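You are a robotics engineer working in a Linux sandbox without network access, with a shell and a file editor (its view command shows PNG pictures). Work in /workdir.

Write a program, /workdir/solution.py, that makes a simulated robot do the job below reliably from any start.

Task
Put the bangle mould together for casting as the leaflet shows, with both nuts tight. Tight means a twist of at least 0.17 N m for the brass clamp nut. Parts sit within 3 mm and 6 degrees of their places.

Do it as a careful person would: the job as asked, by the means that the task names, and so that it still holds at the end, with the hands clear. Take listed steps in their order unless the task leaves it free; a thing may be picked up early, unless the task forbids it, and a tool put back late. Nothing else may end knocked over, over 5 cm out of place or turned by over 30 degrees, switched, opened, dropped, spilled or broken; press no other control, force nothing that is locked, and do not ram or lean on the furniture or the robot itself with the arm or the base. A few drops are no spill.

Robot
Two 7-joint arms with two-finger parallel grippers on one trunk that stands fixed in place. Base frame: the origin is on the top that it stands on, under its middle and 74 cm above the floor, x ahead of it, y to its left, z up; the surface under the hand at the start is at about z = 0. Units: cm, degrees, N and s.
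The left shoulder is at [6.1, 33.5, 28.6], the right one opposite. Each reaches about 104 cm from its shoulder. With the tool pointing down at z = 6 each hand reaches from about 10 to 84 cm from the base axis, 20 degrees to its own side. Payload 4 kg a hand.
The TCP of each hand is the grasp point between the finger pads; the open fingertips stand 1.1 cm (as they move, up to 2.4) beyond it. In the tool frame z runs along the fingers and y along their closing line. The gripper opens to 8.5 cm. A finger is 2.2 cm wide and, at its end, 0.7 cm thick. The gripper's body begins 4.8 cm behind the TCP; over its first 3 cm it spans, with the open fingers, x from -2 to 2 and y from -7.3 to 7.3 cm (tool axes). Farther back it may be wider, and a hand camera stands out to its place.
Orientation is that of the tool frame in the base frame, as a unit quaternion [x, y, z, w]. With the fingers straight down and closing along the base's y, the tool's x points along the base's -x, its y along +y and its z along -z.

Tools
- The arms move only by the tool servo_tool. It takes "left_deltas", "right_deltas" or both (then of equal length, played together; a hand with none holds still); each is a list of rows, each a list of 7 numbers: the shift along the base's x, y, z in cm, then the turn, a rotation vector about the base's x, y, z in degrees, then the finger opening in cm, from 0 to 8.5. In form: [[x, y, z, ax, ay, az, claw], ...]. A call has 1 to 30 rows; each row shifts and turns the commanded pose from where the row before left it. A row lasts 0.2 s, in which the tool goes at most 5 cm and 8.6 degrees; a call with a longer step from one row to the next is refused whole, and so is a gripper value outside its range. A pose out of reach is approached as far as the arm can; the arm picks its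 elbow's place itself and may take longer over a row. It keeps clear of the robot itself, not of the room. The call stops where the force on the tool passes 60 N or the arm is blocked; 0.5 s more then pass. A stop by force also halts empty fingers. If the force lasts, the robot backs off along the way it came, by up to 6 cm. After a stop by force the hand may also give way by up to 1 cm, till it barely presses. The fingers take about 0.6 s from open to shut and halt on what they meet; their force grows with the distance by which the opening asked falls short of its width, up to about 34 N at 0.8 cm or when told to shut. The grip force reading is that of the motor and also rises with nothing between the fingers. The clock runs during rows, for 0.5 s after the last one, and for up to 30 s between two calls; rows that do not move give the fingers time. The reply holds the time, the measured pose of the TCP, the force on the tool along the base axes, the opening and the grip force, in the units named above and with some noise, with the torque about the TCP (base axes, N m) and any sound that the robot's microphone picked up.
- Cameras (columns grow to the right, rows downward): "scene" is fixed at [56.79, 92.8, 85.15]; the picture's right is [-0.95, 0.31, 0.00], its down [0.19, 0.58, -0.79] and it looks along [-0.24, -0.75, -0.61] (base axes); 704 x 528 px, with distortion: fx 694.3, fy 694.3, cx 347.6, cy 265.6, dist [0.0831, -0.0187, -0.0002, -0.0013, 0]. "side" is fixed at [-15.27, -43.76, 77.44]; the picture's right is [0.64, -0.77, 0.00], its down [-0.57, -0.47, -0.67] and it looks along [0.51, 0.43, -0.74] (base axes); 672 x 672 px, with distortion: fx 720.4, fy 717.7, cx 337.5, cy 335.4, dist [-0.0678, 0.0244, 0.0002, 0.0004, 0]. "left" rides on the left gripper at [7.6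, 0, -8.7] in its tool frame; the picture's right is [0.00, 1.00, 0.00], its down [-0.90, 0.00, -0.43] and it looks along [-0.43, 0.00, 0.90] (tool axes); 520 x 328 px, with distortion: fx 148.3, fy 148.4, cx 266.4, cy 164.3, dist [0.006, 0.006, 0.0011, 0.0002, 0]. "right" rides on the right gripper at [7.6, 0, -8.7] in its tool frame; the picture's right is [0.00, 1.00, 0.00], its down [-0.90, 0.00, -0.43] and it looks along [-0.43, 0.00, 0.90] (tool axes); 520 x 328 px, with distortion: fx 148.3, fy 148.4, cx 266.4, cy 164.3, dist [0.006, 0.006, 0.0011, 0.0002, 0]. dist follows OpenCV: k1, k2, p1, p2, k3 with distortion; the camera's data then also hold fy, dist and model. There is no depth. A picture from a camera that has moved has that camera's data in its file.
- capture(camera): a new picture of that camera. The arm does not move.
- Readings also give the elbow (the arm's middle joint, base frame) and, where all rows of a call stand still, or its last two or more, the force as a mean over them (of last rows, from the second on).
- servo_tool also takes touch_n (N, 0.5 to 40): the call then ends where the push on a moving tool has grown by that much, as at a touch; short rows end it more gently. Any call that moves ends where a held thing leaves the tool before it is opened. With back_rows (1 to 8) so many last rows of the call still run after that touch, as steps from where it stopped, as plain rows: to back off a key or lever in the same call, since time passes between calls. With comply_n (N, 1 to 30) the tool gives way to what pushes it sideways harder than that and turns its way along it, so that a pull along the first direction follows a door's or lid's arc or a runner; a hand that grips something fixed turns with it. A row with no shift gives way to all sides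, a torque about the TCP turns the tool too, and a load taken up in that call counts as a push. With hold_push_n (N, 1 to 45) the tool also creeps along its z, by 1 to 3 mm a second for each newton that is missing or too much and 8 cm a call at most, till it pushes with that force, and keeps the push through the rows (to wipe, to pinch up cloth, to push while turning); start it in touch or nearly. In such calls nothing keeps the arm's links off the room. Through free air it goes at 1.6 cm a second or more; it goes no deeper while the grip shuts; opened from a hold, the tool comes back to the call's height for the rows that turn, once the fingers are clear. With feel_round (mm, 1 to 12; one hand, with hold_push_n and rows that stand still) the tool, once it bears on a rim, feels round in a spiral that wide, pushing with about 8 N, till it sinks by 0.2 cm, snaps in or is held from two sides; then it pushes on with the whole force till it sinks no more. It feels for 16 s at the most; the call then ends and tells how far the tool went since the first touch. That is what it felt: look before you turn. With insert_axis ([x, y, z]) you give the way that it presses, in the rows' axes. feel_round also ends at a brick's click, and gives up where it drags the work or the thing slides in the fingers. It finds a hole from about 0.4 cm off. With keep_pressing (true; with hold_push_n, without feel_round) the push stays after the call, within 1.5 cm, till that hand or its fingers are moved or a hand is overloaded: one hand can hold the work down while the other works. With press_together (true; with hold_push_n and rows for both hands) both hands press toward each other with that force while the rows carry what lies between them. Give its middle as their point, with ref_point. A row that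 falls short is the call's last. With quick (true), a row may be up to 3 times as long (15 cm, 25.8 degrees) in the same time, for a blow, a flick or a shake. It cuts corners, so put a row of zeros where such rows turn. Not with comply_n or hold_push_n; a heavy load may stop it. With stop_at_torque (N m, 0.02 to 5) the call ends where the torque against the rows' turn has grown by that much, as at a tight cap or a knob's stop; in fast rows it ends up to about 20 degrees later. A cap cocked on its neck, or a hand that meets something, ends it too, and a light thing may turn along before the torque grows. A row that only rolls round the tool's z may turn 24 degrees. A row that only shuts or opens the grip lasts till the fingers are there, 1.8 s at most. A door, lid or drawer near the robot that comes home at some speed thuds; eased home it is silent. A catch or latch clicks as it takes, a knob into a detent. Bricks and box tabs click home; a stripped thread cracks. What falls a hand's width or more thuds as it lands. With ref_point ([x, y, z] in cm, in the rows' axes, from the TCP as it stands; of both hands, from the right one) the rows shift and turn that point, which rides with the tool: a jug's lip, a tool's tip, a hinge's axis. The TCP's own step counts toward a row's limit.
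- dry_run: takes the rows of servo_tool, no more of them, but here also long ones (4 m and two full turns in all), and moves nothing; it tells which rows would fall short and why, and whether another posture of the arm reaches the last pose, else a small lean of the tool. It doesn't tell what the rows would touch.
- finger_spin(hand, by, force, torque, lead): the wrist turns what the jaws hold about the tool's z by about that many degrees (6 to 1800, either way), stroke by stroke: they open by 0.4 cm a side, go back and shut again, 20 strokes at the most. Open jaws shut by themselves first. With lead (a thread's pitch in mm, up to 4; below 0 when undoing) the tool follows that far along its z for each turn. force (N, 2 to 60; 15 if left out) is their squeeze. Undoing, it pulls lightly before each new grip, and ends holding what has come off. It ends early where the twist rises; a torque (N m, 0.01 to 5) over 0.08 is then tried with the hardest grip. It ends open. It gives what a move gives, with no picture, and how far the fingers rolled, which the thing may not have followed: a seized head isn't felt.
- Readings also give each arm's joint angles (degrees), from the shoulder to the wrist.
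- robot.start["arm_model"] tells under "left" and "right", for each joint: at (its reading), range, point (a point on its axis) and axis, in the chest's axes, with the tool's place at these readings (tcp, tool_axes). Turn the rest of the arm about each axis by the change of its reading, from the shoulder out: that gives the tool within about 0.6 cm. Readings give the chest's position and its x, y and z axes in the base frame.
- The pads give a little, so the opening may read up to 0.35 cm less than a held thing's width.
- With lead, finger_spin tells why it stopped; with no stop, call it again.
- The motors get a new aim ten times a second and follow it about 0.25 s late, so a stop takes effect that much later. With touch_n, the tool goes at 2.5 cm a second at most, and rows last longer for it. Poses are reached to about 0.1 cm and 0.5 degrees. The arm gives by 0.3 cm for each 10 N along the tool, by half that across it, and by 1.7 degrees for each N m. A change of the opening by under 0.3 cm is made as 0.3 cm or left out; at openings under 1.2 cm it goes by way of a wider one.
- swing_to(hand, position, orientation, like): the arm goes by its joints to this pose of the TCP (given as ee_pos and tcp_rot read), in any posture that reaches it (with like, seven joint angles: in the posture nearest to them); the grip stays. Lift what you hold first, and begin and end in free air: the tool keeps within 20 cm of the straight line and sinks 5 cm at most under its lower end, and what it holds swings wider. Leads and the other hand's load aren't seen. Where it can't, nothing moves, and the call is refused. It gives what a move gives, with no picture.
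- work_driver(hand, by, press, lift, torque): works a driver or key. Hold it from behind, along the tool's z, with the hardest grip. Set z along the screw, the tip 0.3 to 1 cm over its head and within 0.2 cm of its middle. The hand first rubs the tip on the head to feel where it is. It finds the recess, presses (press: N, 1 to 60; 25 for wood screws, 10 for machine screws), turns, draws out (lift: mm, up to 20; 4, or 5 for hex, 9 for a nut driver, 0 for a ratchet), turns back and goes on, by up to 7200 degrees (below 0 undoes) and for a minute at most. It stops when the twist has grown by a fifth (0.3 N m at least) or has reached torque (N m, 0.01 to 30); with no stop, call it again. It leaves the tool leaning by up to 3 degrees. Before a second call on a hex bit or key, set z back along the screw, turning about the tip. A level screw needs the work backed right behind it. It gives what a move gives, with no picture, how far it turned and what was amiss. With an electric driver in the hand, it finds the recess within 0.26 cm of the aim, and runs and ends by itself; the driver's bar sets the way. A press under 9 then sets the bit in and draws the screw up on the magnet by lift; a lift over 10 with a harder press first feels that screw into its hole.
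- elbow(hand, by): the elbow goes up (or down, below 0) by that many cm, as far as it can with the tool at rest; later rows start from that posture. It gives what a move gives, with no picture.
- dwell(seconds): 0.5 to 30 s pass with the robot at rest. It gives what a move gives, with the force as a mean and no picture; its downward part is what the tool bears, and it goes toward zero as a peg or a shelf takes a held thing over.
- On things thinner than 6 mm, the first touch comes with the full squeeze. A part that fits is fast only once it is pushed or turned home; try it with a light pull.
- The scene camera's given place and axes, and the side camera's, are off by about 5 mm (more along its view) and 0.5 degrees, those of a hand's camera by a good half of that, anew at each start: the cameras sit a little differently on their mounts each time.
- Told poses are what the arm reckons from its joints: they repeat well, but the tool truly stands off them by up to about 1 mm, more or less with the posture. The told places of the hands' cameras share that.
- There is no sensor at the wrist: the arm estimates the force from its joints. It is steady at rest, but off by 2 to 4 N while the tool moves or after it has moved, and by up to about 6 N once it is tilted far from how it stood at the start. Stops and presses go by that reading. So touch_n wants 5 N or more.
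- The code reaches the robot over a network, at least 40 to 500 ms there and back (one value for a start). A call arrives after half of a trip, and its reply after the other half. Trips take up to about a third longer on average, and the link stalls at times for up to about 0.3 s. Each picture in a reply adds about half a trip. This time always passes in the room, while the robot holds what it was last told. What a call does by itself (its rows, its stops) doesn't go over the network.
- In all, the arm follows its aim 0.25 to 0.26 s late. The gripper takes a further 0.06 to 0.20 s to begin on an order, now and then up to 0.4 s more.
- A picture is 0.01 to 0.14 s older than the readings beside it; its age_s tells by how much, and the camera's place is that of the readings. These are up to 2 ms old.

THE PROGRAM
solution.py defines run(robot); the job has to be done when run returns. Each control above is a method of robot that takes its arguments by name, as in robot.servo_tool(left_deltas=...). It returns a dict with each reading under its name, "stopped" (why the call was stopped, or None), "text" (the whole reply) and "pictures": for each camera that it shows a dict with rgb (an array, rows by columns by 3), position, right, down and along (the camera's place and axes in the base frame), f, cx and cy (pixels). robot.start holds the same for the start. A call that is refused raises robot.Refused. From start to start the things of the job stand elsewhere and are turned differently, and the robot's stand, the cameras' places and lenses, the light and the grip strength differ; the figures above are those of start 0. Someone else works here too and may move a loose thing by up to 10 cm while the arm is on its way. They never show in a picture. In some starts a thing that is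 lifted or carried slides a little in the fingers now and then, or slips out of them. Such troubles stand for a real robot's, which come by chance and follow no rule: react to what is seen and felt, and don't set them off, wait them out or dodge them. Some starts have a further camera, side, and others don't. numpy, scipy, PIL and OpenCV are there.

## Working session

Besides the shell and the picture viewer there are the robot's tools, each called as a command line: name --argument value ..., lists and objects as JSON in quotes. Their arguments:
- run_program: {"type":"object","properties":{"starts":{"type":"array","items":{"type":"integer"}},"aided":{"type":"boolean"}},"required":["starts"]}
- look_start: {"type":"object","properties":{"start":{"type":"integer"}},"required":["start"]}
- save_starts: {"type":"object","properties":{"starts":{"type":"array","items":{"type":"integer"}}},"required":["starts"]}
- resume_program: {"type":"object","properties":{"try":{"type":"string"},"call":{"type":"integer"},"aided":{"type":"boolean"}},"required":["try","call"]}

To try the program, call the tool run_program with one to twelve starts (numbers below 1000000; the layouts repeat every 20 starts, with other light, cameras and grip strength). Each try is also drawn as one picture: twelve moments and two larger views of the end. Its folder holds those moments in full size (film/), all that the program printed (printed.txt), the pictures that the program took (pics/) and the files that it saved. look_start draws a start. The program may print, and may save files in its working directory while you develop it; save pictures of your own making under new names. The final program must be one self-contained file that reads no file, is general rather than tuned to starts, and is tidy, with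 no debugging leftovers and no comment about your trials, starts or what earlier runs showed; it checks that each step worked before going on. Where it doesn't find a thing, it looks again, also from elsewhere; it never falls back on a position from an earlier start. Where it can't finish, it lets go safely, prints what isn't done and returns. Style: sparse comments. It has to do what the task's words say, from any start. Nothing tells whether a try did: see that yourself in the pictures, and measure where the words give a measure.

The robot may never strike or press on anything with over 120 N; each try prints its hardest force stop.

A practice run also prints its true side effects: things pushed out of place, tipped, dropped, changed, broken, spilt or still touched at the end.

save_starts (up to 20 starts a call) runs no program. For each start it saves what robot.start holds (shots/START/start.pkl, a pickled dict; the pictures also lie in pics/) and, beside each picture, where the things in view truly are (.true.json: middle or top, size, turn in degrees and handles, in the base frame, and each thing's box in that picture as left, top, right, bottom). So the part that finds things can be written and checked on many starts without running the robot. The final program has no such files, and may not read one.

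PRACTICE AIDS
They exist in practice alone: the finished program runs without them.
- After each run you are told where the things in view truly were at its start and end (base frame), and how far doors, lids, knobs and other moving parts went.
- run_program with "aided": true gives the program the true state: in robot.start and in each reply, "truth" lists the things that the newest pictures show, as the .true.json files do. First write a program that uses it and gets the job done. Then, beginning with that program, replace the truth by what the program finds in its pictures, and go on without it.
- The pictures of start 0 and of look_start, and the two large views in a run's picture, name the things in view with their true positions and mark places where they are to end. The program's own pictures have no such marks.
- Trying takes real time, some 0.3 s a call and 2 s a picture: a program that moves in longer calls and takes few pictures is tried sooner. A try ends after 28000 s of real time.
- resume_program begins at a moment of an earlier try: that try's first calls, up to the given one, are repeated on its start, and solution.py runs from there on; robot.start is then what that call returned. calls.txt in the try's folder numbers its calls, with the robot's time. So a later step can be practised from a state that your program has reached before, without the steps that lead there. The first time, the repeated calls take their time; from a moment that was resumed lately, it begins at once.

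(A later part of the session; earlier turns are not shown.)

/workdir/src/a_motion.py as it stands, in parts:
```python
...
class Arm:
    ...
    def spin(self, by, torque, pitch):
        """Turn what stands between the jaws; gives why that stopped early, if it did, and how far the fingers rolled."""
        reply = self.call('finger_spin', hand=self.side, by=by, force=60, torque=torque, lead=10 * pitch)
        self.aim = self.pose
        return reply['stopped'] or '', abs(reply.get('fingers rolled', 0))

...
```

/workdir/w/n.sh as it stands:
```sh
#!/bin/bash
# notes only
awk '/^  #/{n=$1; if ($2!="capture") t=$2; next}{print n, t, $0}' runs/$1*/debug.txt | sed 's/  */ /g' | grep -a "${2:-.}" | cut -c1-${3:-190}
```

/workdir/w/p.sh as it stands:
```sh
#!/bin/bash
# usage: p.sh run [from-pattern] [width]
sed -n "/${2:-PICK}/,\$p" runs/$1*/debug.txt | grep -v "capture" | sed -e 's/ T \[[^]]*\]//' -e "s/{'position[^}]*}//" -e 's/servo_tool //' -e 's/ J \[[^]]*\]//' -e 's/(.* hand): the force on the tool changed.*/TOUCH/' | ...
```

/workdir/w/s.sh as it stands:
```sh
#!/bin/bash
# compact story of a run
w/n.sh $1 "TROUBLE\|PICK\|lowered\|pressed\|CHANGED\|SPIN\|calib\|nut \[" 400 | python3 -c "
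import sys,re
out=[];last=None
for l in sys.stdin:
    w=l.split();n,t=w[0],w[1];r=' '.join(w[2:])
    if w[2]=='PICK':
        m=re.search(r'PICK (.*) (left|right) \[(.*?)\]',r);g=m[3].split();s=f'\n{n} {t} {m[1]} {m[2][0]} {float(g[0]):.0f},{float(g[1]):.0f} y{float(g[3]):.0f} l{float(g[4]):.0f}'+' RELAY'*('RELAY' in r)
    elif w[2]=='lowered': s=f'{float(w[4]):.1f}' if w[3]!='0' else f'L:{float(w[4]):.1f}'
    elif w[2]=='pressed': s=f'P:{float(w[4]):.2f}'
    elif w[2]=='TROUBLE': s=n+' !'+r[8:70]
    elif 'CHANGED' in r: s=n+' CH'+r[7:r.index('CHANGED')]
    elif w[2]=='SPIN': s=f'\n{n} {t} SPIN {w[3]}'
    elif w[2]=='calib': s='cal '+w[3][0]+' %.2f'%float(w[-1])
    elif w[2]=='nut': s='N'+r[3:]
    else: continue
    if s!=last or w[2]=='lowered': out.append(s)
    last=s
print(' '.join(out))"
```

run_program --starts '[44,45,47,48,50,52]'

```text
start 44: the program ran to its end; ended at 1084 s after 419 calls; force stops 0; side effects: none; picture: runs/023_start44/film.png
truly, at the start (base frame, cm): mould base plate middle [31.7, 2.6, 2.5], turned -13.0 degrees; mould core middle [24.0, 18.4, 3.2], turned -37.0 degrees; pink half shell middle [34.6, 30.9, 1.5], turned -87.0 degrees; pink half shell middle [35.1, 20.6, 1.5], turned 93.0 degrees; blue mould plate middle [35.6, -17.8, 1.6], turned -85.0 degrees; orange pouring cone middle [24.9, -22.5, 1.6], turned 17.0 degrees; green vent tube middle [21.5, -34.0, 2.0], turned -166.0 degrees; brass clamp nut middle [34.6, -33.2, 1.3], turned -25.0 degrees; brass clamp nut middle [29.6, -32.3, 1.3], turned -16.0 degrees; leaflet middle [56.3, 6.6, 13.3], turned -90.0 degrees; grey felt tray middle [30.8, 25.6, 0.6], turned -87.0 degrees; black felt tray middle [31.6, -18.1, 0.9], turned -85.0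 degrees
truly, at the end (base frame, cm): mould base plate middle [31.7, 2.5, 2.5], turned -14.0 degrees; mould core middle [31.7, 2.6, 3.9], turned -38.0 degrees; pink half shell middle [28.9, 3.3, 2.2], turned 167.0 degrees; pink half shell middle [34.6, 1.8, 2.2], turned -13.0 degrees; blue mould plate middle [31.7, 2.6, 4.3], turned 166.0 degrees; orange pouring cone middle [30.9, -0.8, 5.3], turned 21.0 degrees; green vent tube middle [32.5, 6.0, 5.2], turned -89.0 degrees; brass clamp nut middle [27.0, 3.7, 5.3], turned -46.0 degrees; brass clamp nut middle [36.5, 1.4, 5.3], turned -58.0 degrees; grey felt tray middle [30.8, 25.6, 0.6], turned -87.0 degrees; black felt tray middle [31.6, -18.1, 0.9], turned -85.0 degrees; leaflet middle [56.3, 6.6, 13.3], turned -90.0 degrees
The mould is put together and both nuts are tight.

start 45: the program ran to its end; ended at 1302 s after 478 calls; force stops 0; side effects: none; picture: runs/023_start45/film.png
truly, at the start (base frame, cm): mould base plate middle [24.9, 7.3, 2.5], turned -123.0 degrees; mould core middle [18.5, 28.3, 3.2], turned 2.0 degrees; pink half shell middle [28.9, 35.6, 1.5], turned -84.0 degrees; pink half shell middle [30.0, 25.3, 1.5], turned 96.0 degrees; blue mould plate middle [29.8, -15.0, 1.6], turned -90.0 degrees; orange pouring cone middle [25.3, -29.7, 2.1], turned 40.0 degrees; green vent tube middle [28.5, -6.6, 2.5], turned 84.0 degrees; brass clamp nut middle [16.3, -5.8, 1.8], turned 48.0 degrees; brass clamp nut middle [30.9, -28.5, 1.3], turned 40.0 degrees; leaflet middle [51.6, 15.0, 13.3], turned -90.0 degrees; black felt tray middle [25.8, -15.0, 0.9], turned -90.0 degrees; grey felt tray middle [25.4, 30.0, 0.6], turned -84.0 degrees
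truly, at the end (base frame, cm): mould base plate middle [24.8, 7.3, 2.5], turned -122.0 degrees; mould core middle [24.8, 7.3, 3.9], turned -43.0 degrees; pink half shell middle [23.3, 4.8, 2.2], turned -124.0 degrees; pink half shell middle [26.4, 9.7, 2.2], turned 56.0 degrees; blue mould plate middle [24.8, 7.4, 4.3], turned 57.0 degrees; orange pouring cone middle [22.0, 9.3, 5.3], turned 25.0 degrees; green vent tube middle [27.7, 5.6, 5.2], turned -6.0 degrees; brass clamp nut middle [22.2, 3.2, 5.3], turned -40.0 degrees; brass clamp nut middle [27.5, 11.5, 5.3], turned 35.0 degrees; grey felt tray middle [25.5, 30.1, 0.6], turned -84.0 degrees; black felt tray middle [25.8, -15.0, 0.9], turned -90.0 degrees; leaflet middle [51.6, 15.0, 13.3], turned -90.0 degrees
The mould is put together and both nuts are tight.

start 47: the program ran to its end; ended at 1121 s after 392 calls; force stops 0; side effects: none; picture: runs/023_start47/film.png
truly, at the start (base frame, cm): mould base plate middle [37.2, -1.5, 2.5], turned 103.0 degrees; mould core middle [29.6, 21.0, 3.2], turned -90.0 degrees; pink half shell middle [39.8, 26.2, 1.5], turned -90.0 degrees; pink half shell middle [39.8, 15.8, 1.5], turned 90.0 degrees; blue mould plate middle [39.8, -25.0, 1.6], turned -90.0 degrees; orange pouring cone middle [28.3, -18.5, 3.1], turned -90.0 degrees; green vent tube middle [31.3, -22.4, 2.5], turned -78.0 degrees; brass clamp nut middle [31.9, -27.0, 1.8], turned 155.0 degrees; brass clamp nut middle [38.4, -34.0, 1.8], turned 63.0 degrees; leaflet middle [61.9, -4.8, 13.3], turned -88.0 degrees; grey felt tray middle [35.8, 21.0, 0.6], turned -90.0 degrees; black felt tray middle [35.8, -25.0, 0.9], turned -90.0 degrees
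truly, at the end (base frame, cm): mould base plate middle [37.2, -1.5, 2.5], turned 103.0 degrees; mould core middle [37.2, -1.5, 3.9], turned -60.0 degrees; pink half shell middle [37.9, -4.4, 2.2], turned -77.0 degrees; pink half shell middle [36.6, 1.2, 2.2], turned 104.0 degrees; blue mould plate middle [37.2, -1.5, 4.3], turned -77.0 degrees; orange pouring cone middle [40.6, -0.7, 5.3], turned -45.0 degrees; green vent tube middle [33.8, -2.2, 5.2], turned -3.0 degrees; brass clamp nut middle [38.2, -6.3, 5.3], turned 0.0 degrees; brass clamp nut middle [36.1, 3.2, 5.3], turned -164.0 degrees; black felt tray middle [35.8, -25.0, 0.9], turned -90.0 degrees; grey felt tray middle [35.8, 21.0, 0.6], turned -90.0 degrees
The mould is put together and both nuts are tight.

start 48: the program ran to its end; ended at 1028 s after 390 calls; force stops 0; side effects: none; picture: runs/023_start48/film.png
truly, at the start (base frame, cm): mould base plate middle [33.9, -6.6, 2.5], turned 154.0 degrees; mould core middle [29.6, 16.0, 3.2], turned -90.0 degrees; pink half shell middle [39.8, 21.2, 1.5], turned -90.0 degrees; pink half shell middle [39.8, 10.8, 1.5], turned 90.0 degrees; blue mould plate middle [40.9, -29.2, 1.6], turned -93.0 degrees; orange pouring cone middle [32.8, -22.9, 2.6], turned -66.0 degrees; green vent tube middle [36.9, -38.4, 2.5], turned 65.0 degrees; brass clamp nut middle [27.4, -32.2, 1.8], turned 163.0 degrees; brass clamp nut middle [32.4, -42.8, 1.3], turned -123.0 degrees; leaflet middle [61.6, -7.9, 13.3], turned -87.0 degrees; black felt tray middle [36.9, -29.0, 0.9], turned -93.0 degrees; grey felt tray middle [35.8, 16.0, 0.6], turned -90.0 degrees
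truly, at the end (base frame, cm): mould base plate middle [33.8, -6.7, 2.5], turned 154.0 degrees; mould core middle [33.8, -6.7, 3.9], turned -60.0 degrees; pink half shell middle [31.2, -5.3, 2.2], turned 153.0 degrees; pink half shell middle [36.6, -7.9, 2.2], turned -27.0 degrees; blue mould plate middle [33.8, -6.7, 4.3], turned -26.0 degrees; orange pouring cone middle [35.3, -3.6, 5.3], turned -21.0 degrees; green vent tube middle [32.4, -9.8, 5.2], turned 125.0 degrees; brass clamp nut middle [38.3, -8.8, 5.3], turned 109.0 degrees; brass clamp nut middle [29.4, -4.5, 5.3], turned 98.0 degrees; black felt tray middle [36.9, -29.0, 0.9], turned -93.0 degrees; grey felt tray middle [35.8, 16.0, 0.6], turned -90.0 degrees
The mould is put together and both nuts are tight.

start 50: the program ran to its end; ended at 1058 s after 405 calls; force stops 0; side effects: none; picture: runs/023_start50/film.png
truly, at the start (base frame, cm): mould base plate middle [19.9, 4.7, 2.5], turned 104.0 degrees; mould core middle [18.8, 24.2, 3.2], turned 38.0 degrees; pink half shell middle [29.8, 31.2, 1.5], turned -90.0 degrees; pink half shell middle [30.0, 18.5, 1.5], turned 90.0 degrees; blue mould plate middle [29.3, -14.5, 1.6], turned -11.0 degrees; orange pouring cone middle [18.1, -11.8, 3.1], turned -88.0 degrees; green vent tube middle [18.7, -34.3, 2.0], turned 132.0 degrees; brass clamp nut middle [27.8, -32.2, 1.3], turned -95.0 degrees; brass clamp nut middle [20.7, -26.2, 1.8], turned -88.0 degrees; leaflet middle [50.5, 11.5, 13.3], turned -87.0 degrees; grey felt tray middle [25.8, 26.0, 0.6], turned -90.0 degrees; black felt tray middle [25.7, -18.1, 0.9], turned -88.0 degrees
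truly, at the end (base frame, cm): mould base plate middle [19.9, 4.7, 2.5], turned 104.0 degrees; mould core middle [19.9, 4.8, 3.9], turned 7.0 degrees; pink half shell middle [20.6, 1.9, 2.2], turned -76.0 degrees; pink half shell middle [19.1, 7.6, 2.2], turned 104.0 degrees; blue mould plate middle [19.9, 4.8, 4.3], turned -76.0 degrees; orange pouring cone middle [23.2, 5.6, 5.3], turned -119.0 degrees; green vent tube middle [16.5, 4.0, 5.2], turned -168.0 degrees; brass clamp nut middle [18.7, 9.5, 5.3], turned 169.0 degrees; brass clamp nut middle [21.0, 0.0, 5.3], turned -43.0 degrees; grey felt tray middle [25.8, 25.9, 0.6], turned -90.0 degrees; black felt tray middle [25.8, -18.1, 0.9], turned -88.0 degrees; leaflet middle [50.5, 11.5, 13.3], turned -87.0 degrees
The mould is put together and both nuts are tight.

start 52: the program ran to its end; ended at 1139 s after 374 calls; force stops 0; side effects: none; picture: runs/023_start52/film.png
truly, at the start (base frame, cm): mould base plate middle [23.9, 8.8, 2.5], turned 175.0 degrees; mould core middle [18.6, 34.8, 3.2], turned 153.0 degrees; pink half shell middle [29.5, 33.9, 1.5], turned -84.0 degrees; pink half shell middle [30.6, 23.6, 1.5], turned 96.0 degrees; blue mould plate middle [29.8, -15.0, 1.6], turned -90.0 degrees; orange pouring cone middle [17.0, -29.9, 2.1], turned 106.0 degrees; green vent tube middle [27.9, -24.9, 2.5], turned -38.0 degrees; brass clamp nut middle [24.6, -6.3, 1.8], turned 95.0 degrees; brass clamp nut middle [28.7, -29.5, 1.3], turned -40.0 degrees; leaflet middle [51.0, -0.3, 13.3], turned -92.0 degrees; black felt tray middle [25.8, -15.0, 0.9], turned -90.0 degrees; grey felt tray middle [26.0, 28.3, 0.6], turned -84.0 degrees
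truly, at the end (base frame, cm): mould base plate middle [23.9, 8.7, 2.5], turned 175.0 degrees; mould core middle [23.9, 8.7, 3.9], turned 78.0 degrees; pink half shell middle [21.1, 9.0, 2.2], turned 175.0 degrees; pink half shell middle [26.9, 8.4, 2.2], turned -5.0 degrees; blue mould plate middle [23.9, 8.7, 4.3], turned -5.0 degrees; orange pouring cone middle [13.6, -37.0, 1.1], turned 62.0 degrees; green vent tube middle [23.6, 5.3, 5.2], turned -9.0 degrees; brass clamp nut middle [28.8, 8.3, 5.3], turned 53.0 degrees; brass clamp nut middle [19.0, 9.2, 5.3], turned -31.0 degrees; grey felt tray middle [26.0, 28.4, 0.6], turned -84.0 degrees; black felt tray middle [25.8, -15.0, 0.9], turned -90.0 degrees; leaflet middle [51.0, -0.3, 13.3], turned -92.0 degrees
Stopped, as no hand can take the pouring cone where it is. Not done: fit a pouring cone, look the mould over.
```

```bash
cd /workdir; for r in runs/023*; do echo "== $r"; w/s.sh ${r#runs/}; done 2>&1 | cut -c1-300; grep -ah "finger_spin" runs/023*/debug.txt | sed 's/head pan.*\]//; s/F \[.*J \[/J [/; s/finger_spin//; s/.force.: 60, //; s/, .lead.: 1.0//' | cut -c1-190
```

```text
== runs/023_start44
cal l 0.96 cal r 0.96 
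#33 97.8 core l 24,18 y135 l5 L:-0.0 
#68 162.3 half shell l 35,22 y183 l0 L:0.0 P:0.53 
#105 215.9 half shell l 35,29 y183 l0 #118 !the fingers missed the half shell 
#118 238.3 half shell l 35,29 y182 l0 #126 !the half shell keeps moving 
#126 246.2 half shell l 26,29 y180 l10 L:0.0 P:0.43 
#170 301.2 plate r 36,-18 y185 l0 L:-0.0 
#204 354.4 nut r 35,-33 y165 l0 L:-0.1 
#237 401.5 nut r 30,-32 y180 l5 L:-0.1 
#270 445.0 SPIN right N [ 0.11 -0.04 -0.04] 4.476360091860981 0.52 N [ 0.01 -0.04 -0.6 ] 3.875862436781613 0.55 
#294 680.2 SPIN right N [ 0.08 -0.02 0.1 ] 4.5772804196105294 0.59 N [ 0.02 -0.01 -0.64] 3.9399671950013917 0.54 
#318 899.6 vent tube r 22,-34 y180 l20 L:-0.1 
#351 943.8 pouring cone r 25,-23 y-84 l20 RELAY #372 !the pouring cone lies awkwardly 
#372 1000.8 pouring cone r 35,-16 y120 l-35 #379 !the pouring cone keeps moving 
#379 1013.0 pouring cone r 35,-17 y120 l-35 L:-0.0
== runs/023_start45
cal l 0.98 cal r 0.96 
#33 101.2 core l 19,28 y165 l25 L:0.0 
#68 175.2 half shell l 29,34 y186 l5 L:0.0 P:0.42 
#105 232.1 half shell l 30,27 y186 l5 L:0.0 P:0.49 
#148 292.1 plate r 30,-15 y180 l0 L:-0.0 
#182 349.1 nut r 16,-6 y165 l0 #196 CH [ 0.01 -0. -0.03] 13.6 0.80  L:0.1 #215 !the nut is not where it was 
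#228 432.6 nut r 31,-28 y225 l0 L:-0.1 
#261 499.7 nut l 36,17 y270 l40 RELAY #283 !the nut lies awkwardly 
#283 581.6 nut l 30,26 y120 l5 RELAY #290 !the nut keeps moving 
#290 599.7 nut l 30,26 y297 l-5 RELAY #310 !the nut lies awkwardly 
#310 658.4 nut l 31,24 y-60 l-40 #331 CH [-0.09 0. -0.12] -0.0 0.68  L:0.6 0.6 0.2 
#352 728.0 SPIN right N [ 0.04 0. -0.05] 4.508449445981697 0.55 N [ 0.01 -0. -0.63] 3.875893700896496 0.53 
#377 966.8 SPIN right N [ 0.01 -0. 0. ] 4.472257137016946 0.51 N [ 0.01 0.04 -0.51] 3.9600561770767824 0.47 
#401 1188.5 vent tube r 28,-7 y270 l0 L:-0.0 
#434 1235.3 pouring cone r 25,-30 y195 l10 L:-0.0
== runs/023_start47
cal l 0.97 cal r 0.95 
#33 106.7 core l 30,21 y105 l0 L:0.1 
#67 180.6 half shell l 40,24 y180 l0 L:0.0 P:0.51 
#105 243.7 half shell l 40,18 y180 l0 #117 !the fingers missed the half shell 
#117 265.8 half shell l 40,18 y180 l0 #124 !the half shell keeps moving 
#124 274.5 half shell l 38,27 y177 l0 L:0.0 P:0.48 
#168 341.9 plate r 40,-25 y180 l0 L:-0.0 
#202 399.0 nut r 38,-34 y135 l0 L:-0.1 
#235 452.6 nut r 32,-27 y240 l0 L:-0.0 
#268 511.1 SPIN left N [ 0.04 -0.05 0.18] 4.66985586138235 0.48 N [ 0. 0.01 -0.58] 4.091274760459038 0.51 
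#293 753.5 SPIN right N [-0.01 -0.06 -0.13] 4.504683944324174 0.56 N [-0. 0.01 -0.57] 3.93330439536398 0.56 
#318 995.1 vent tube r 31,-22 y150 l0 L:-0.0 
#351 1051.7 pouring cone r 28,-18 y180 l0 L:0.0
== runs/023_start48
cal l 0.98 cal r 0.95 
#33 99.0 core l 30,16 y90 l0 L:-0.0 
#67 162.6 half shell l 40,13 y180 l0 #79 !the fingers missed the half shell 
#79 185.0 half shell l 40,13 y180 l0 #86 !the half shell keeps moving 
#86 193.0 half shell l 40,19 y180 l0 L:0.0 P:0.43 
#124 247.2 half shell l 31,14 y182 l0 L:0.0 P:0.54 
#166 310.4 plate r 41,-29 y177 l0 #188 CH [0.11 0. 0.03] -1.3 0.82  L:0.1 
#200 360.1 nut r 27,-32 y180 l10 L:-0.1 
#233 405.3 nut r 32,-43 y270 l10 L:-0.0 
#266 457.9 SPIN left N [-0.03 -0.02 -0.11] 4.471630240497646 0.37 N [ 0.02 -0.01 -0.57] 3.897243369892601 0.43 
#291 695.1 SPIN left N [ 0.05 -0. 0.09] 4.6069786019026875 0.54 N [-0.01 0. -0.59] 4.01860743119896 0.54 
#315 922.7 vent tube r 37,-39 y150 l0 L:-0.0 
#349 969.3 pouring cone r 33,-23 y165 l0 L:-0.0
== runs/023_start50
cal l 0.97 cal r 0.96 
#33 100.1 core l 19,24 y150 l20 L:0.0 
#68 170.8 half shell l 30,20 y180 l0 L:0.4 0.0 P:0.45 
#112 237.0 half shell l 30,29 y180 l5 L:0.0 P:0.40 
#153 294.8 plate r 29,-14 y259 l0 L:0.4 -0.0 
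#191 351.8 nut r 28,-32 y180 l10 L:0.0 
#223 399.9 nut r 21,-26 y210 l20 #240 CH [0.08 0. 0.18] 0.0 0.83  L:-0.0 
#256 449.7 SPIN left N [0.11 0.1 0.09] 4.556668203224328 0.63 N [-0. -0.01 -0.54] 4.021391561627076 0.63 
#281 684.4 SPIN right N [ 0.04 -0.09 0.04] 4.5762866091511984 0.55 N [ 0.02 -0.01 -0.66] 3.9200666977230845 0.49 
#306 921.3 vent tube r 19,-34 y180 l25 L:0.8 0.8 0.8 0.8 0.0 
#352 981.5 pouring cone r 18,-12 y225 l0 L:0.7 0.7 0.7 0.7 -0.1
== runs/023_start52
cal l 0.97 cal r 0.89 
#33 108.8 core l 19,35 y195 l25 L:0.0 
#68 188.6 half shell l 30,25 y186 l0 #82 !the half shell does not go into its place 
#88 236.5 half shell l 32,24 y75 l0 L:0.4 0.4 0.0 P:0.47 
#133 310.9 half shell l 30,32 y186 l5 L:0.0 P:0.44 
#173 378.6 plate r 30,-15 y180 l0 #197 CH [0.12 0. 0. ] -1.3 0.83  L:0.1 
#207 440.6 nut r 25,-6 y210 l0 L:-0.1 
#240 495.1 nut r 29,-30 y150 l5 L:-0.0 
#273 548.3 SPIN right N [0. 0.04 0.03] 4.64251305598607 0.54 N [-0.02 -0.03 -0.56] 4.087460420161992 0.54 
#297 790.5 SPIN right N [ 0. 0. -0.05] 4.580871231864057 0.43 N [-0.01 0.01 -0.56] 4.021174738339308 0.43 
#321 1024.7 vent tube r 28,-25 y195 l5 L:0.7 #350 CH [0.02 0. 0.33] 0.0 0.71  0.3 0.4 -0.4 
#366 1095.4 pouring cone r 18,-30 y195 l30 #372 !the pouring cone keeps moving #372 !no hand can take the pouring cone where it is
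  #280 535.8  r {'by': 1800, 'torque': 0.18} [36.5, 1.43, 8.4] J [82, 46, 55, 103, -46, 56, -175] fingers rolled: 1020.0 strokes: 6
  #282 598.8  r {'by': 1800, 'torque': 0.18} [36.52, 1.42, 8.14] J [82, 46, 54, 103, -45, 56, -176] fingers rolled: 720.0 strokes: 5
  #284 655.1  r {'by': 1800, 'torque': 0.18} [36.53, 1.37, 7.87] J [58, 37, 14, 102, -13, 42, -66] fingers rolled: 454.0 strokes: 5 stopped: the twist at the wrist rose to the torque asked f
  #286 668.8  r {'by': 45, 'torque': 0.3} [36.5, 1.42, 8.05] J [59, 37, 17, 102, -15, 43, -73] fingers rolled: 1.0 strokes: 2 stopped: the twist at the wrist rose to the torque asked for
  #304 761.2  r {'by': 1800, 'torque': 0.18} [27.05, 3.66, 8.47] J [92, 40, 48, 110, -40, 48, -167] fingers rolled: 1010.0 strokes: 6
  #306 824.4  r {'by': 1800, 'torque': 0.18} [27.05, 3.68, 8.22] J [90, 39, 45, 110, -38, 46, -168] fingers rolled: 720.0 strokes: 5
  #308 880.3  r {'by': 1800, 'torque': 0.18} [27.04, 3.67, 8.18] J [65, 33, 8, 109, -7, 39, -68] fingers rolled: 465.0 strokes: 5 stopped: the twist at the wrist rose to the torque asked for
  #310 888.0  r {'by': 45, 'torque': 0.3} [27.04, 3.69, 8.06] J [74, 34, 20, 110, -18, 40, -103] fingers rolled: 45.0 strokes: 1
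  #363 819.0  r {'by': 1800, 'torque': 0.18} [22.27, 3.23, 8.49] J [90, 33, 33, 115, -28, 40, -128] fingers rolled: 960.0 strokes: 6
  #365 882.8  r {'by': 1800, 'torque': 0.18} [22.29, 3.25, 8.23] J [96, 36, 44, 115, -37, 43, -169] fingers rolled: 770.0 strokes: 5
  #367 938.4  r {'by': 1800, 'torque': 0.18} [22.3, 3.17, 8.12] J [72, 31, 8, 114, -8, 35, -73] fingers rolled: 464.0 strokes: 5 stopped: the twist at the wrist rose to the torque asked for
  #369 954.5  r {'by': 45, 'torque': 0.3} [22.28, 3.16, 8.11] J [82, 32, 22, 115, -20, 37, -111] fingers rolled: 45.0 strokes: 2
  #387 1049.7  r {'by': 1800, 'torque': 0.18} [27.54, 11.54, 8.35] J [91, 46, 45, 96, -38, 54, -174] fingers rolled: 1010.0 strokes: 6
  #389 1112.9  r {'by': 1800, 'torque': 0.18} [27.47, 11.49, 8.16] J [91, 45, 43, 96, -36, 53, -175] fingers rolled: 720.0 strokes: 5
  #391 1168.7  r {'by': 1800, 'torque': 0.18} [27.51, 11.49, 8.01] J [64, 39, 0, 95, 1, 45, -48] fingers rolled: 413.0 strokes: 5 stopped: the twist at the wrist rose to the torque asked for
  #393 1176.5  r {'by': 45, 'torque': 0.3} [27.49, 11.48, 8.13] J [72, 40, 12, 95, -10, 46, -84] fingers rolled: 45.0 strokes: 1
  #279 607.4  l {'by': 1800, 'torque': 0.18} [38.3, -6.34, 8.39] J [20, 56, -58, 89, 52, 65, 165] fingers rolled: 1010.0 strokes: 6
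  #281 670.8  l {'by': 1800, 'torque': 0.18} [38.22, -6.26, 8.21] J [20, 56, -58, 90, 52, 64, 165] fingers rolled: 720.0 strokes: 5
  #283 727.3  l {'by': 1800, 'torque': 0.18} [38.22, -6.32, 7.96] J [37, 44, -22, 91, 20, 50, 38] fingers rolled: 438.0 strokes: 5 stopped: the twist at the wrist rose to the torque asked fo
  #285 741.3  l {'by': 45, 'torque': 0.3} [38.21, -6.34, 8.15] J [36, 44, -24, 91, 22, 50, 44] fingers rolled: 1.0 strokes: 2 stopped: the twist at the wrist rose to the torque asked for
  #304 847.5  r {'by': 1800, 'torque': 0.18} [36.12, 3.26, 8.34] J [80, 44, 48, 101, -41, 53, -169] fingers rolled: 1010.0 strokes: 6
  #306 912.1  r {'by': 1800, 'torque': 0.18} [36.04, 3.21, 8.22] J [80, 44, 46, 101, -39, 52, -171] fingers rolled: 720.0 strokes: 5
  #308 967.3  r {'by': 1800, 'torque': 0.18} [36.11, 3.21, 8.1] J [49, 37, -2, 100, 2, 42, -32] fingers rolled: 399.0 strokes: 5 stopped: the twist at the wrist rose to the torque asked for
  #310 982.6  r {'by': 45, 'torque': 0.3} [36.08, 3.23, 8.08] J [54, 37, 5, 100, -4, 42, -52] fingers rolled: 15.0 strokes: 2 stopped: the twist at the wrist rose to the torque asked for
  #277 549.4  l {'by': 1800, 'torque': 0.18} [29.48, -4.55, 8.14] J [20, 54, -65, 104, 57, 61, 166] fingers rolled: 1020.0 strokes: 6
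  #279 613.7  l {'by': 1800, 'torque': 0.18} [29.48, -4.51, 8.24] J [20, 54, -65, 104, 57, 61, 166] fingers rolled: 720.0 strokes: 5
  #281 670.6  l {'by': 1800, 'torque': 0.18} [29.46, -4.51, 7.85] J [34, 41, -35, 104, 31, 44, 58] fingers rolled: 464.0 strokes: 5 stopped: the twist at the wrist rose to the torque asked f
  #283 684.2  l {'by': 45, 'torque': 0.3} [29.46, -4.51, 8.05] J [33, 41, -36, 104, 32, 45, 62] fingers rolled: 1.0 strokes: 2 stopped: the twist at the wrist rose to the torque asked for
  #301 777.0  l {'by': 1800, 'torque': 0.18} [38.28, -8.77, 8.43] J [23, 56, -56, 86, 51, 65, 167] fingers rolled: 1010.0 strokes: 6
  #303 841.0  l {'by': 1800, 'torque': 0.18} [38.3, -8.81, 8.25] J [23, 56, -55, 86, 49, 64, 159] fingers rolled: 710.0 strokes: 5
  #305 897.5  l {'by': 1800, 'torque': 0.18} [38.3, -8.72, 8.16] J [36, 46, -28, 87, 26, 52, 55] fingers rolled: 464.0 strokes: 5 stopped: the twist at the wrist rose to the torque asked for
  #307 911.3  l {'by': 45, 'torque': 0.3} [38.3, -8.76, 8.06] J [35, 47, -30, 86, 28, 54, 64] fingers rolled: 1.0 strokes: 2 stopped: the twist at the wrist rose to the torque asked for
  #267 542.1  l {'by': 1800, 'torque': 0.18} [21.09, 0.02, 8.43] J [21, 52, -72, 119, 61, 59, 165] fingers rolled: 1030.0 strokes: 6
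  #269 606.2  l {'by': 1800, 'torque': 0.18} [21.12, 0.03, 8.14] J [20, 52, -72, 119, 60, 59, 167] fingers rolled: 720.0 strokes: 5
  #271 663.8  l {'by': 1800, 'torque': 0.18} [21.0, -0.03, 8.1] J [38, 34, -38, 120, 35, 37, 48] fingers rolled: 439.0 strokes: 5 stopped: the twist at the wrist rose to the torque asked for
  #273 672.4  l {'by': 45, 'torque': 0.3} [21.03, -0.03, 8.1] J [30, 39, -50, 119, 45, 43, 84] fingers rolled: 45.0 strokes: 1
  #292 774.1  r {'by': 1800, 'torque': 0.18} [18.58, 9.62, 8.25] J [86, 35, 18, 106, -17, 41, -90] fingers rolled: 910.0 strokes: 6
  #294 839.6  r {'by': 1800, 'torque': 0.18} [18.67, 9.57, 8.03] J [98, 39, 38, 106, -34, 46, -165] fingers rolled: 810.0 strokes: 6
  #296 895.1  r {'by': 1800, 'torque': 0.18} [18.66, 9.61, 8.18] J [69, 35, -7, 104, 6, 40, -40] fingers rolled: 425.0 strokes: 5 stopped: the twist at the wrist rose to the torque asked for
  #298 910.1  r {'by': 45, 'torque': 0.3} [18.65, 9.61, 8.06] J [74, 35, 1, 105, -1, 40, -61] fingers rolled: 19.0 strokes: 2 stopped: the twist at the wrist rose to the torque asked for
  #283 639.9  r {'by': 1800, 'torque': 0.18} [19.02, 9.14, 8.44] J [84, 35, 18, 106, -16, 42, -90] fingers rolled: 910.0 strokes: 6
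  #285 705.8  r {'by': 1800, 'torque': 0.18} [19.0, 9.19, 8.3] J [99, 39, 39, 107, -33, 46, -165] fingers rolled: 810.0 strokes: 6
  #287 762.9  r {'by': 1800, 'torque': 0.18} [19.05, 9.17, 8.19] J [75, 34, 4, 106, -4, 39, -68] fingers rolled: 462.0 strokes: 5 stopped: the twist at the wrist rose to the torque asked for
  #289 777.0  r {'by': 45, 'torque': 0.3} [19.06, 9.15, 8.06] J [77, 35, 6, 106, -6, 40, -75] fingers rolled: 1.0 strokes: 2 stopped: the twist at the wrist rose to the torque asked for
  #307 876.6  r {'by': 1800, 'torque': 0.18} [28.8, 8.36, 8.44] J [90, 44, 46, 100, -38, 53, -171] fingers rolled: 1010.0 strokes: 6
  #309 941.4  r {'by': 1800, 'torque': 0.18} [28.72, 8.3, 8.25] J [89, 43, 44, 100, -37, 52, -174] fingers rolled: 720.0 strokes: 5
  #311 997.1  r {'by': 1800, 'torque': 0.18} [28.73, 8.27, 8.01] J [62, 37, 2, 100, -3, 42, -53] fingers rolled: 425.0 strokes: 5 stopped: the twist at the wrist rose to the torque asked for
  #313 1011.8  r {'by': 45, 'torque': 0.3} [28.72, 8.31, 8.08] J [65, 38, 7, 99, -7, 44, -68] fingers rolled: 19.0 strokes: 2 stopped: the twist at the wrist rose to the torque asked for
```

```bash
cd /workdir; w/n.sh 023_start52 "" 250 | grep -av "route" | sed -n '1,16p;/#68/,/#92/p;/#360/,$p' | head -90; w/p.sh 023_start52 "PICK pouring" | sed 's/head pan.*\]//' | head -30
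```

```text
#4 18.8 SURVEY
#16 40.2 locate half shell [30.56 24.48 1.38] t0 y96.0 r1.00 m0.98 c0.91; [29.55 34.08 1.34] t0 y-84.0 r1.00 m0.98 c0.93; [ 29.85 -11.16 0.36] t0 y89.8 r-0.08 m0.65 c0.00;
#16 40.2 locate plate [ 29.84 -14.44 1.4 ] t0 y89.9 r0.92 m0.89 c0.96; [30.17 35.2 0.86] t0 y6.2 r0.01 m0.57 c0.00;
#16 40.2 ports [0.8 0.78 0.8 ] [0.44 0.48 0.55] [ True True False]
#16 40.2 locate base [23.93 9.3 1.51] t0 y174.9 r0.92 m0.89 c0.96; [ 30.83 -11.17 1.51] t0 y89.9 r0.30 m0.50 c0.30;
#24 70.3 height [30.83 20.71 0.46] 0.9599419571179805 [np.float64(0.8780444707504181)] [ 0.07 0.58 -0.01 0.11 -0.28 -0.03]
#24 70.3 calib left [ 0. 0.6 -0.03 0.21 -0.1 -0.04] [30.84 20.71 0.5 ] 96.0431776759755 0.9708048158085458
#24 70.3 locate half shell [29.67 33.89 1.79] t0 y-84.6 r0.93 m0.98 c0.53; [30.67 24.28 1.8 ] t0 y95.5 r0.92 m0.94 c0.67; [29.79 31.94 1.49] t0 y-85.8 r0.21 m0.48 c0.24;
#24 70.3 locate plate [ 29.84 -14.67 1.56] t0 y89.8 r0.91 m0.88 c0.93; [31.52 23.96 0.85] t0 y6.6 r-0.13 m0.43 c0.00;
#24 70.3 ports [0.7 0.67 0.69] [0.34 0.31 0.31] [ True True True]
#24 70.3 locate base [23.96 9.42 1.51] t0 y174.9 r0.71 m0.68 c0.92; [ 30.86 -11.6 1.51] t0 y90.0 r0.36 m0.43 c0.43;
#33 108.8 height [ 29.78 -14.99 0.46] 0.9190336651802024 [np.float64(0.8321910750804598)] [-0.3 0.3 0.28 -0.01 0.45 -0.26]
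#33 108.8 calib right [-0.3 0.25 0.24 -0.16 0.46 -0.26] [ 29.78 -14.99 0.5 ] -89.89724683384354 0.8943058206007874
#33 108.8 locate base [23.87 8.76 1.51] t0 y175.0 r0.87 m0.84 c0.94; [ 30.77 -11.61 1.51] t0 y90.0 r0.27 m0.40 c0.36;
#33 108.8 locate core [18.53 34.86 2.44] t0 y-0.0 r0.82 m0.85 c0.68; [29.13 36.19 2.36] t0 y-0.0 r-0.13 m0.37 c0.06;
#33 108.8 locate half shell [30.48 24. 1.42] t0 y96.1 r0.97 m0.95 c0.87; [29.47 33.59 1.41] t0 y-84.0 r0.97 m0.95 c0.90; [30.68 30.51 4.23] t0 y-79.6 r0.21 m0.28 c0.42;
#68 188.6 track base [-0. 0. 0.] -0.06 m0.86 s0.74
#68 188.6 locate core [23.84 8.76 3.17] t0 y174.8 r0.92 m0.85 c0.73; [23.84 8.76 3.17] t0 y-0.0 r0.84 m0.85 c0.73;
#68 188.6 PICK half shell left [ 30.33 25.41 3.7 186.05 0. ] [ 16.99 28.34 0. 141.58 0.02 10.07 -23.06] 
#74 201.8 locate half shell [30.49 23.98 1.5 ] t0 y96.0 r1.08 m0.97 c0.94; [30.49 23.98 1.5 ] t0 y96.0 r1.08 m0.97 c0.94;
#80 213.7 in hand [0. 0. 0.01] -0.0 0.90 [0.9 0.9]
#82 215.9 in hand [-0. 0. 0.01] -0.0 0.88 [0.88 0.88]
#82 215.9 TROUBLE the half shell does not go into its place
#88 236.5 PICK half shell left [31.84 23.63 3.79 75.21 0. ] [ 19.6 29. 0. 138. 0.02 13. 85.19] 
#95 249.8 locate half shell [30.48 23.98 1.55] t0 y-14.6 r1.02 m0.94 c0.80; [30.48 23.98 1.55] t0 y-14.6 r1.02 m0.94 c0.80;
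#101 261.9 in hand [-0.03 0. 0.02] 0.0 0.88 [0.88 0.88]
#103 264.2 in hand [-0. 0. 0.] 0.0 0.85 [0.85 0.85]
#106 269.2 in hand [ 0. 0. -0.01] -0.0 0.79 [0.79 0.79]
#108 271.9 in hand [-0.01 0. 0.03] 0.0 0.83 [0.83 0.83]
#110 274.3 in hand [ 0. 0. -0.] 0.0 0.77 [0.77 0.78]
#110 274.3 track base [-0. 0.02 0. ] 0.19 m0.81 s0.80
#110 274.3 PLACE half shell [28.54 8.39 5.76 84.84 -0.08] [ 47.21 29.01 0. 126.75 -0.13 24.19 48.08]
#112 276.7 in hand [-0. 0. 0.02] 0.0 0.84 [0.84 0.83]
#114 282.4 lowered 0 0.44 [0. 0. 0.] 0.0
#116 283.7 in hand [0.01 0. 0. ] 0.0 0.76 [0.76 0.77]
#118 287.3 lowered 1 0.44 [-0.06 0.05 0. ] -0.0
#121 291.7 lowered 2 0.0 [ 0.01 -0.08 0. ] 0.0
#126 302.1 pressed 0 0.47258735278368924
#133 310.9 track base [0. 0. 0.] 0.02 m0.85 s0.68
#133 310.9 shell [0.04 0.07 1.2 ] -0.35 m0.83
#133 310.9 locate half shell [27.07 8.45 2.15] t0 y-5.3 r0.94 m0.85 c0.88; [27.07 8.45 2.15] t0 y-5.3 r0.94 m0.85 c0.88;
#133 310.9 PICK half shell left [ 29.7 32.18 3.78 185.96 5. ] [ 0.85 28.78 0. 140. -2.11 16.2 -4.75] 
#137 320.8 locate half shell [29.49 33.57 1.53] t0 y-84.1 r1.08 m0.97 c0.95; [29.49 33.57 1.53] t0 y-84.1 r1.08 m0.97 c0.95;
#143 332.7 in hand [-0.04 0. -0.01] 0.0 0.89 [0.89 0.89]
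#145 335.0 in hand [0. 0. 0.01] 0.0 0.88 [0.88 0.88]
#148 340.5 in hand [-0.01 -0. 0.03] -0.0 0.85 [0.85 0.85]
#150 343.0 in hand [-0.01 0. 0.04] -0.0 0.82 [0.82 0.82]
#152 345.4 in hand [-0.02 0. 0.04] -0.0 0.83 [0.83 0.82]
#152 345.4 track base [-0.01 -0.02 0. ] -0.05 m0.87 s0.63
#152 345.4 shell [0.04 0.08 1.2 ] -0.21 m0.85
#152 345.4 PLACE half shell [19.16 9.12 5.86 84.69 4.83] [ 63.71 26.41 0. 133.66 6.2 24.17 25.86]
#154 347.8 in hand [-0.01 0. 0.02] -0.0 0.86 [0.86 0.86]
#156 353.5 lowered 0 0.0 [0. 0. 0.] 0.0
#166 369.5 pressed 0 0.43998212242914736
#173 378.6 track base [0.03 0.01 0. ] 0.00 m0.85 s0.48
#173 378.6 shell [-0.03 0.02 1.2 ] 0.18 m0.85
#173 378.6 shell [-0.09 0.11 1.2 ] 0.19 m0.83
#173 378.6 locate half shell [20.63 9.06 2.16] t0 y175.4 r0.97 m0.87 c0.87; [20.63 9.07 2.16] t1 y175.3 r0.91 m0.88 c0.87;
#173 378.6 PICK plate right [ 29.79 -15.02 3.64 180.07 0. ] [ 36.86 30.44 0. 133.85 0.01 15.72 -36.8 ] 
#180 395.0 locate plate [ 29.8 -14.99 1.3 ] t0 y-89.9 r0.97 m0.86 c0.94; [ 29.8 -14.99 1.3 ] t0 y-89.9 r0.97 m0.86 c0.94;
#180 395.0 ports [0.24 0.23 0.22] [0.57 0.61 0.64] [ True False True]
#186 406.7 in hand [-0.05 0. -0. ] 0.0 0.84 [0.84 0.84]
#188 409.0 in hand [-0. 0. -0.01] 0.0 0.85 [0.85 0.85]
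#191 415.5 in hand [0.01 0. 0.01] -0.0 0.79 [0.79 0.79]
#193 417.9 in hand [ 0.12 0. -0. ] -1.0 0.80 [0.6 0.8]
#195 420.5 in hand [ 0.12 0. -0. ] -1.0 0.78 [0.62 0.78]
#195 420.5 track base [-0.01 -0.06 0. ] 0.16 m0.95 s0.32
#195 420.5 shell [-0.06 -0.07 1.2 ] 0.48 m0.85
#195 420.5 shell [-0.14 0.04 1.2 ] -0.18 m0.79
#195 420.5 PLACE plate [ 23.87 8.8 6.52 -95. -0.23] [ 66.65 37.54 0. 103.59 -0.11 38.67 18.44]
#197 422.6 in hand [0.12 0. 0. ] -1.3 0.83 CHANGED [0.63 0.83]
#199 430.4 lowered 0 0.05 [0. 0. 0.] 0.0
#207 440.6 track plate [ 0.02 -0.05 0. ] -0.18 m0.61 s0.95
#207 440.6 locate plate [23.83 8.67 3.94] t0 y-4.9 r0.75 m0.65 c0.91; [23.84 8.66 3.94] t0 y175.1 r0.64 m0.62 c0.91;
#207 440.6 ports [0.33 0.41 0.41] [0.64 0.62 0.69] [ True False True]
#207 440.6 PICK nut right [ 24.57 -6.32 4.47 210. 0. ] [ 54.95 30.55 0. 128.7 0.01 20.77 -24.96] 
#213 451.6 locate nut [24.57 -6.25 1.9 ] t0 y0.0 r0.67 m0.69 c0.61; [24.57 -6.25 1.9 ] t0 y0.0 r0.59 m0.69 c0.61;
#219 464.2 in hand [ 0.1 0. -0.13] -0.0 0.81 [0.81 0.86]
#221 466.6 in hand [ 0.01 0. -0.02] -0.0 0.84 [0.84 0.85]
#224 471.9 in hand [0.01 0. 0.01] -0.0 0.85 [0.85 0.86]
#226 474.6 in hand [0. 0. 0.01] -0.0 0.79 [0.79 0.8 ]
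#228 477.2 in hand [-0. 0. 0.02] -0.0 0.78 [0.78 0.84]
#228 477.2 track plate [0.06 0.05 0. ] -0.27 m0.71 s0.77
#228 477.2 PLACE nut [ 28.79 8.25 8.63 180. -0.11] [ 60.99 36.95 0. 99.08 0.14 43.93 -61.09]
#230 479.8 in hand [ 0. -0. 0.01] -0.0 0.70 [0.7 0.75]
#232 484.5 lowered 0 -0.05 [0. 0. 0.] 0.0
#240 495.1 track plate [-0.01 -0.04 0. ] -0.04 m0.77 s0.87
#240 495.1 locate nut [28.79 8.29 6.06] t0 y-5.2 r0.61 m0.73 c0.30; [28.79 8.29 6.06] t0 y0.0 r0.48 m0.73 c0.30;
#240 495.1 PICK nut right [ 28.77 -29.59 4.09 150. 5. ] [ 4.44 27.66 0. 141.98 -11.14 14.77 -23.56] 
#246 505.5 locate nut [ 28.59 -29.55 1.32] t0 y-0.0 r0.78 m0.73 c0.75; [ 28.57 -29.56 2.23] t0 y0.0 r0.41 m0.44 c0.58;
PICK pouring cone right [ 17.54 -29.86   5.38 195.    30.  ] [ 14.87  34.18   0.   138.87   0.12  36.96   0.02]  
   route 1.3 z10
  #367 1099.9 swing_to r  [15.24, -21.19, 10.43] F [2.1, -1.2, -0.9] w 8.51 0.1
  #369 1102.9 r  [25.34, -34.34, 10.39] F [1.1, -3.7, -1.4] w 8.51 0.1
  #371 1105.3 r  [17.53, -29.82, 10.4] F [2.1, -2.3, -0.6] w 8.51 0.0
   locate pouring cone [ 13.39 -36.87   1.01] t76 y117.2 r0.59 m0.60 c0.78; [ 12.53 -36.16   0.95] t76 y8.8 r0.34 m0.42 c0.62;
TROUBLE the pouring cone keeps moving
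TROUBLE no hand can take the pouring cone where it is
TROUBLE no hand can take the pouring cone where it is
TROUBLE no hand can take the pouring cone where it is
TROUBLE no hand can take the pouring cone where it is
TROUBLE no hand can take the pouring cone where it is
TROUBLE no hand can take the pouring cone where it is
TROUBLE no hand can take the pouring cone where it is
TROUBLE no hand can take the pouring cone where it is
TROUBLE no hand can take the pouring cone where it is
TROUBLE no hand can take the pouring cone where it is
TROUBLE no hand can take the pouring cone where it is
TROUBLE no hand can take the pouring cone where it is
TROUBLE no hand can take the pouring cone where it is
TROUBLE no hand can take the pouring cone where it is
GAVE UP Traceback (most recent call last):
  File "solution.py", line 1498, in run
    job.assemble()
    ~~~~~~~~~~~~^^
  File "solution.py", line 1475, in assemble
    self.to_do()[0][1]()
    ~~~~~~~~~~~~~~~~~~^^
  File "solution.py", line 1370, in attempt
    expected, seat, arm, grasp, grip, joints = self.next_move(kind)
```

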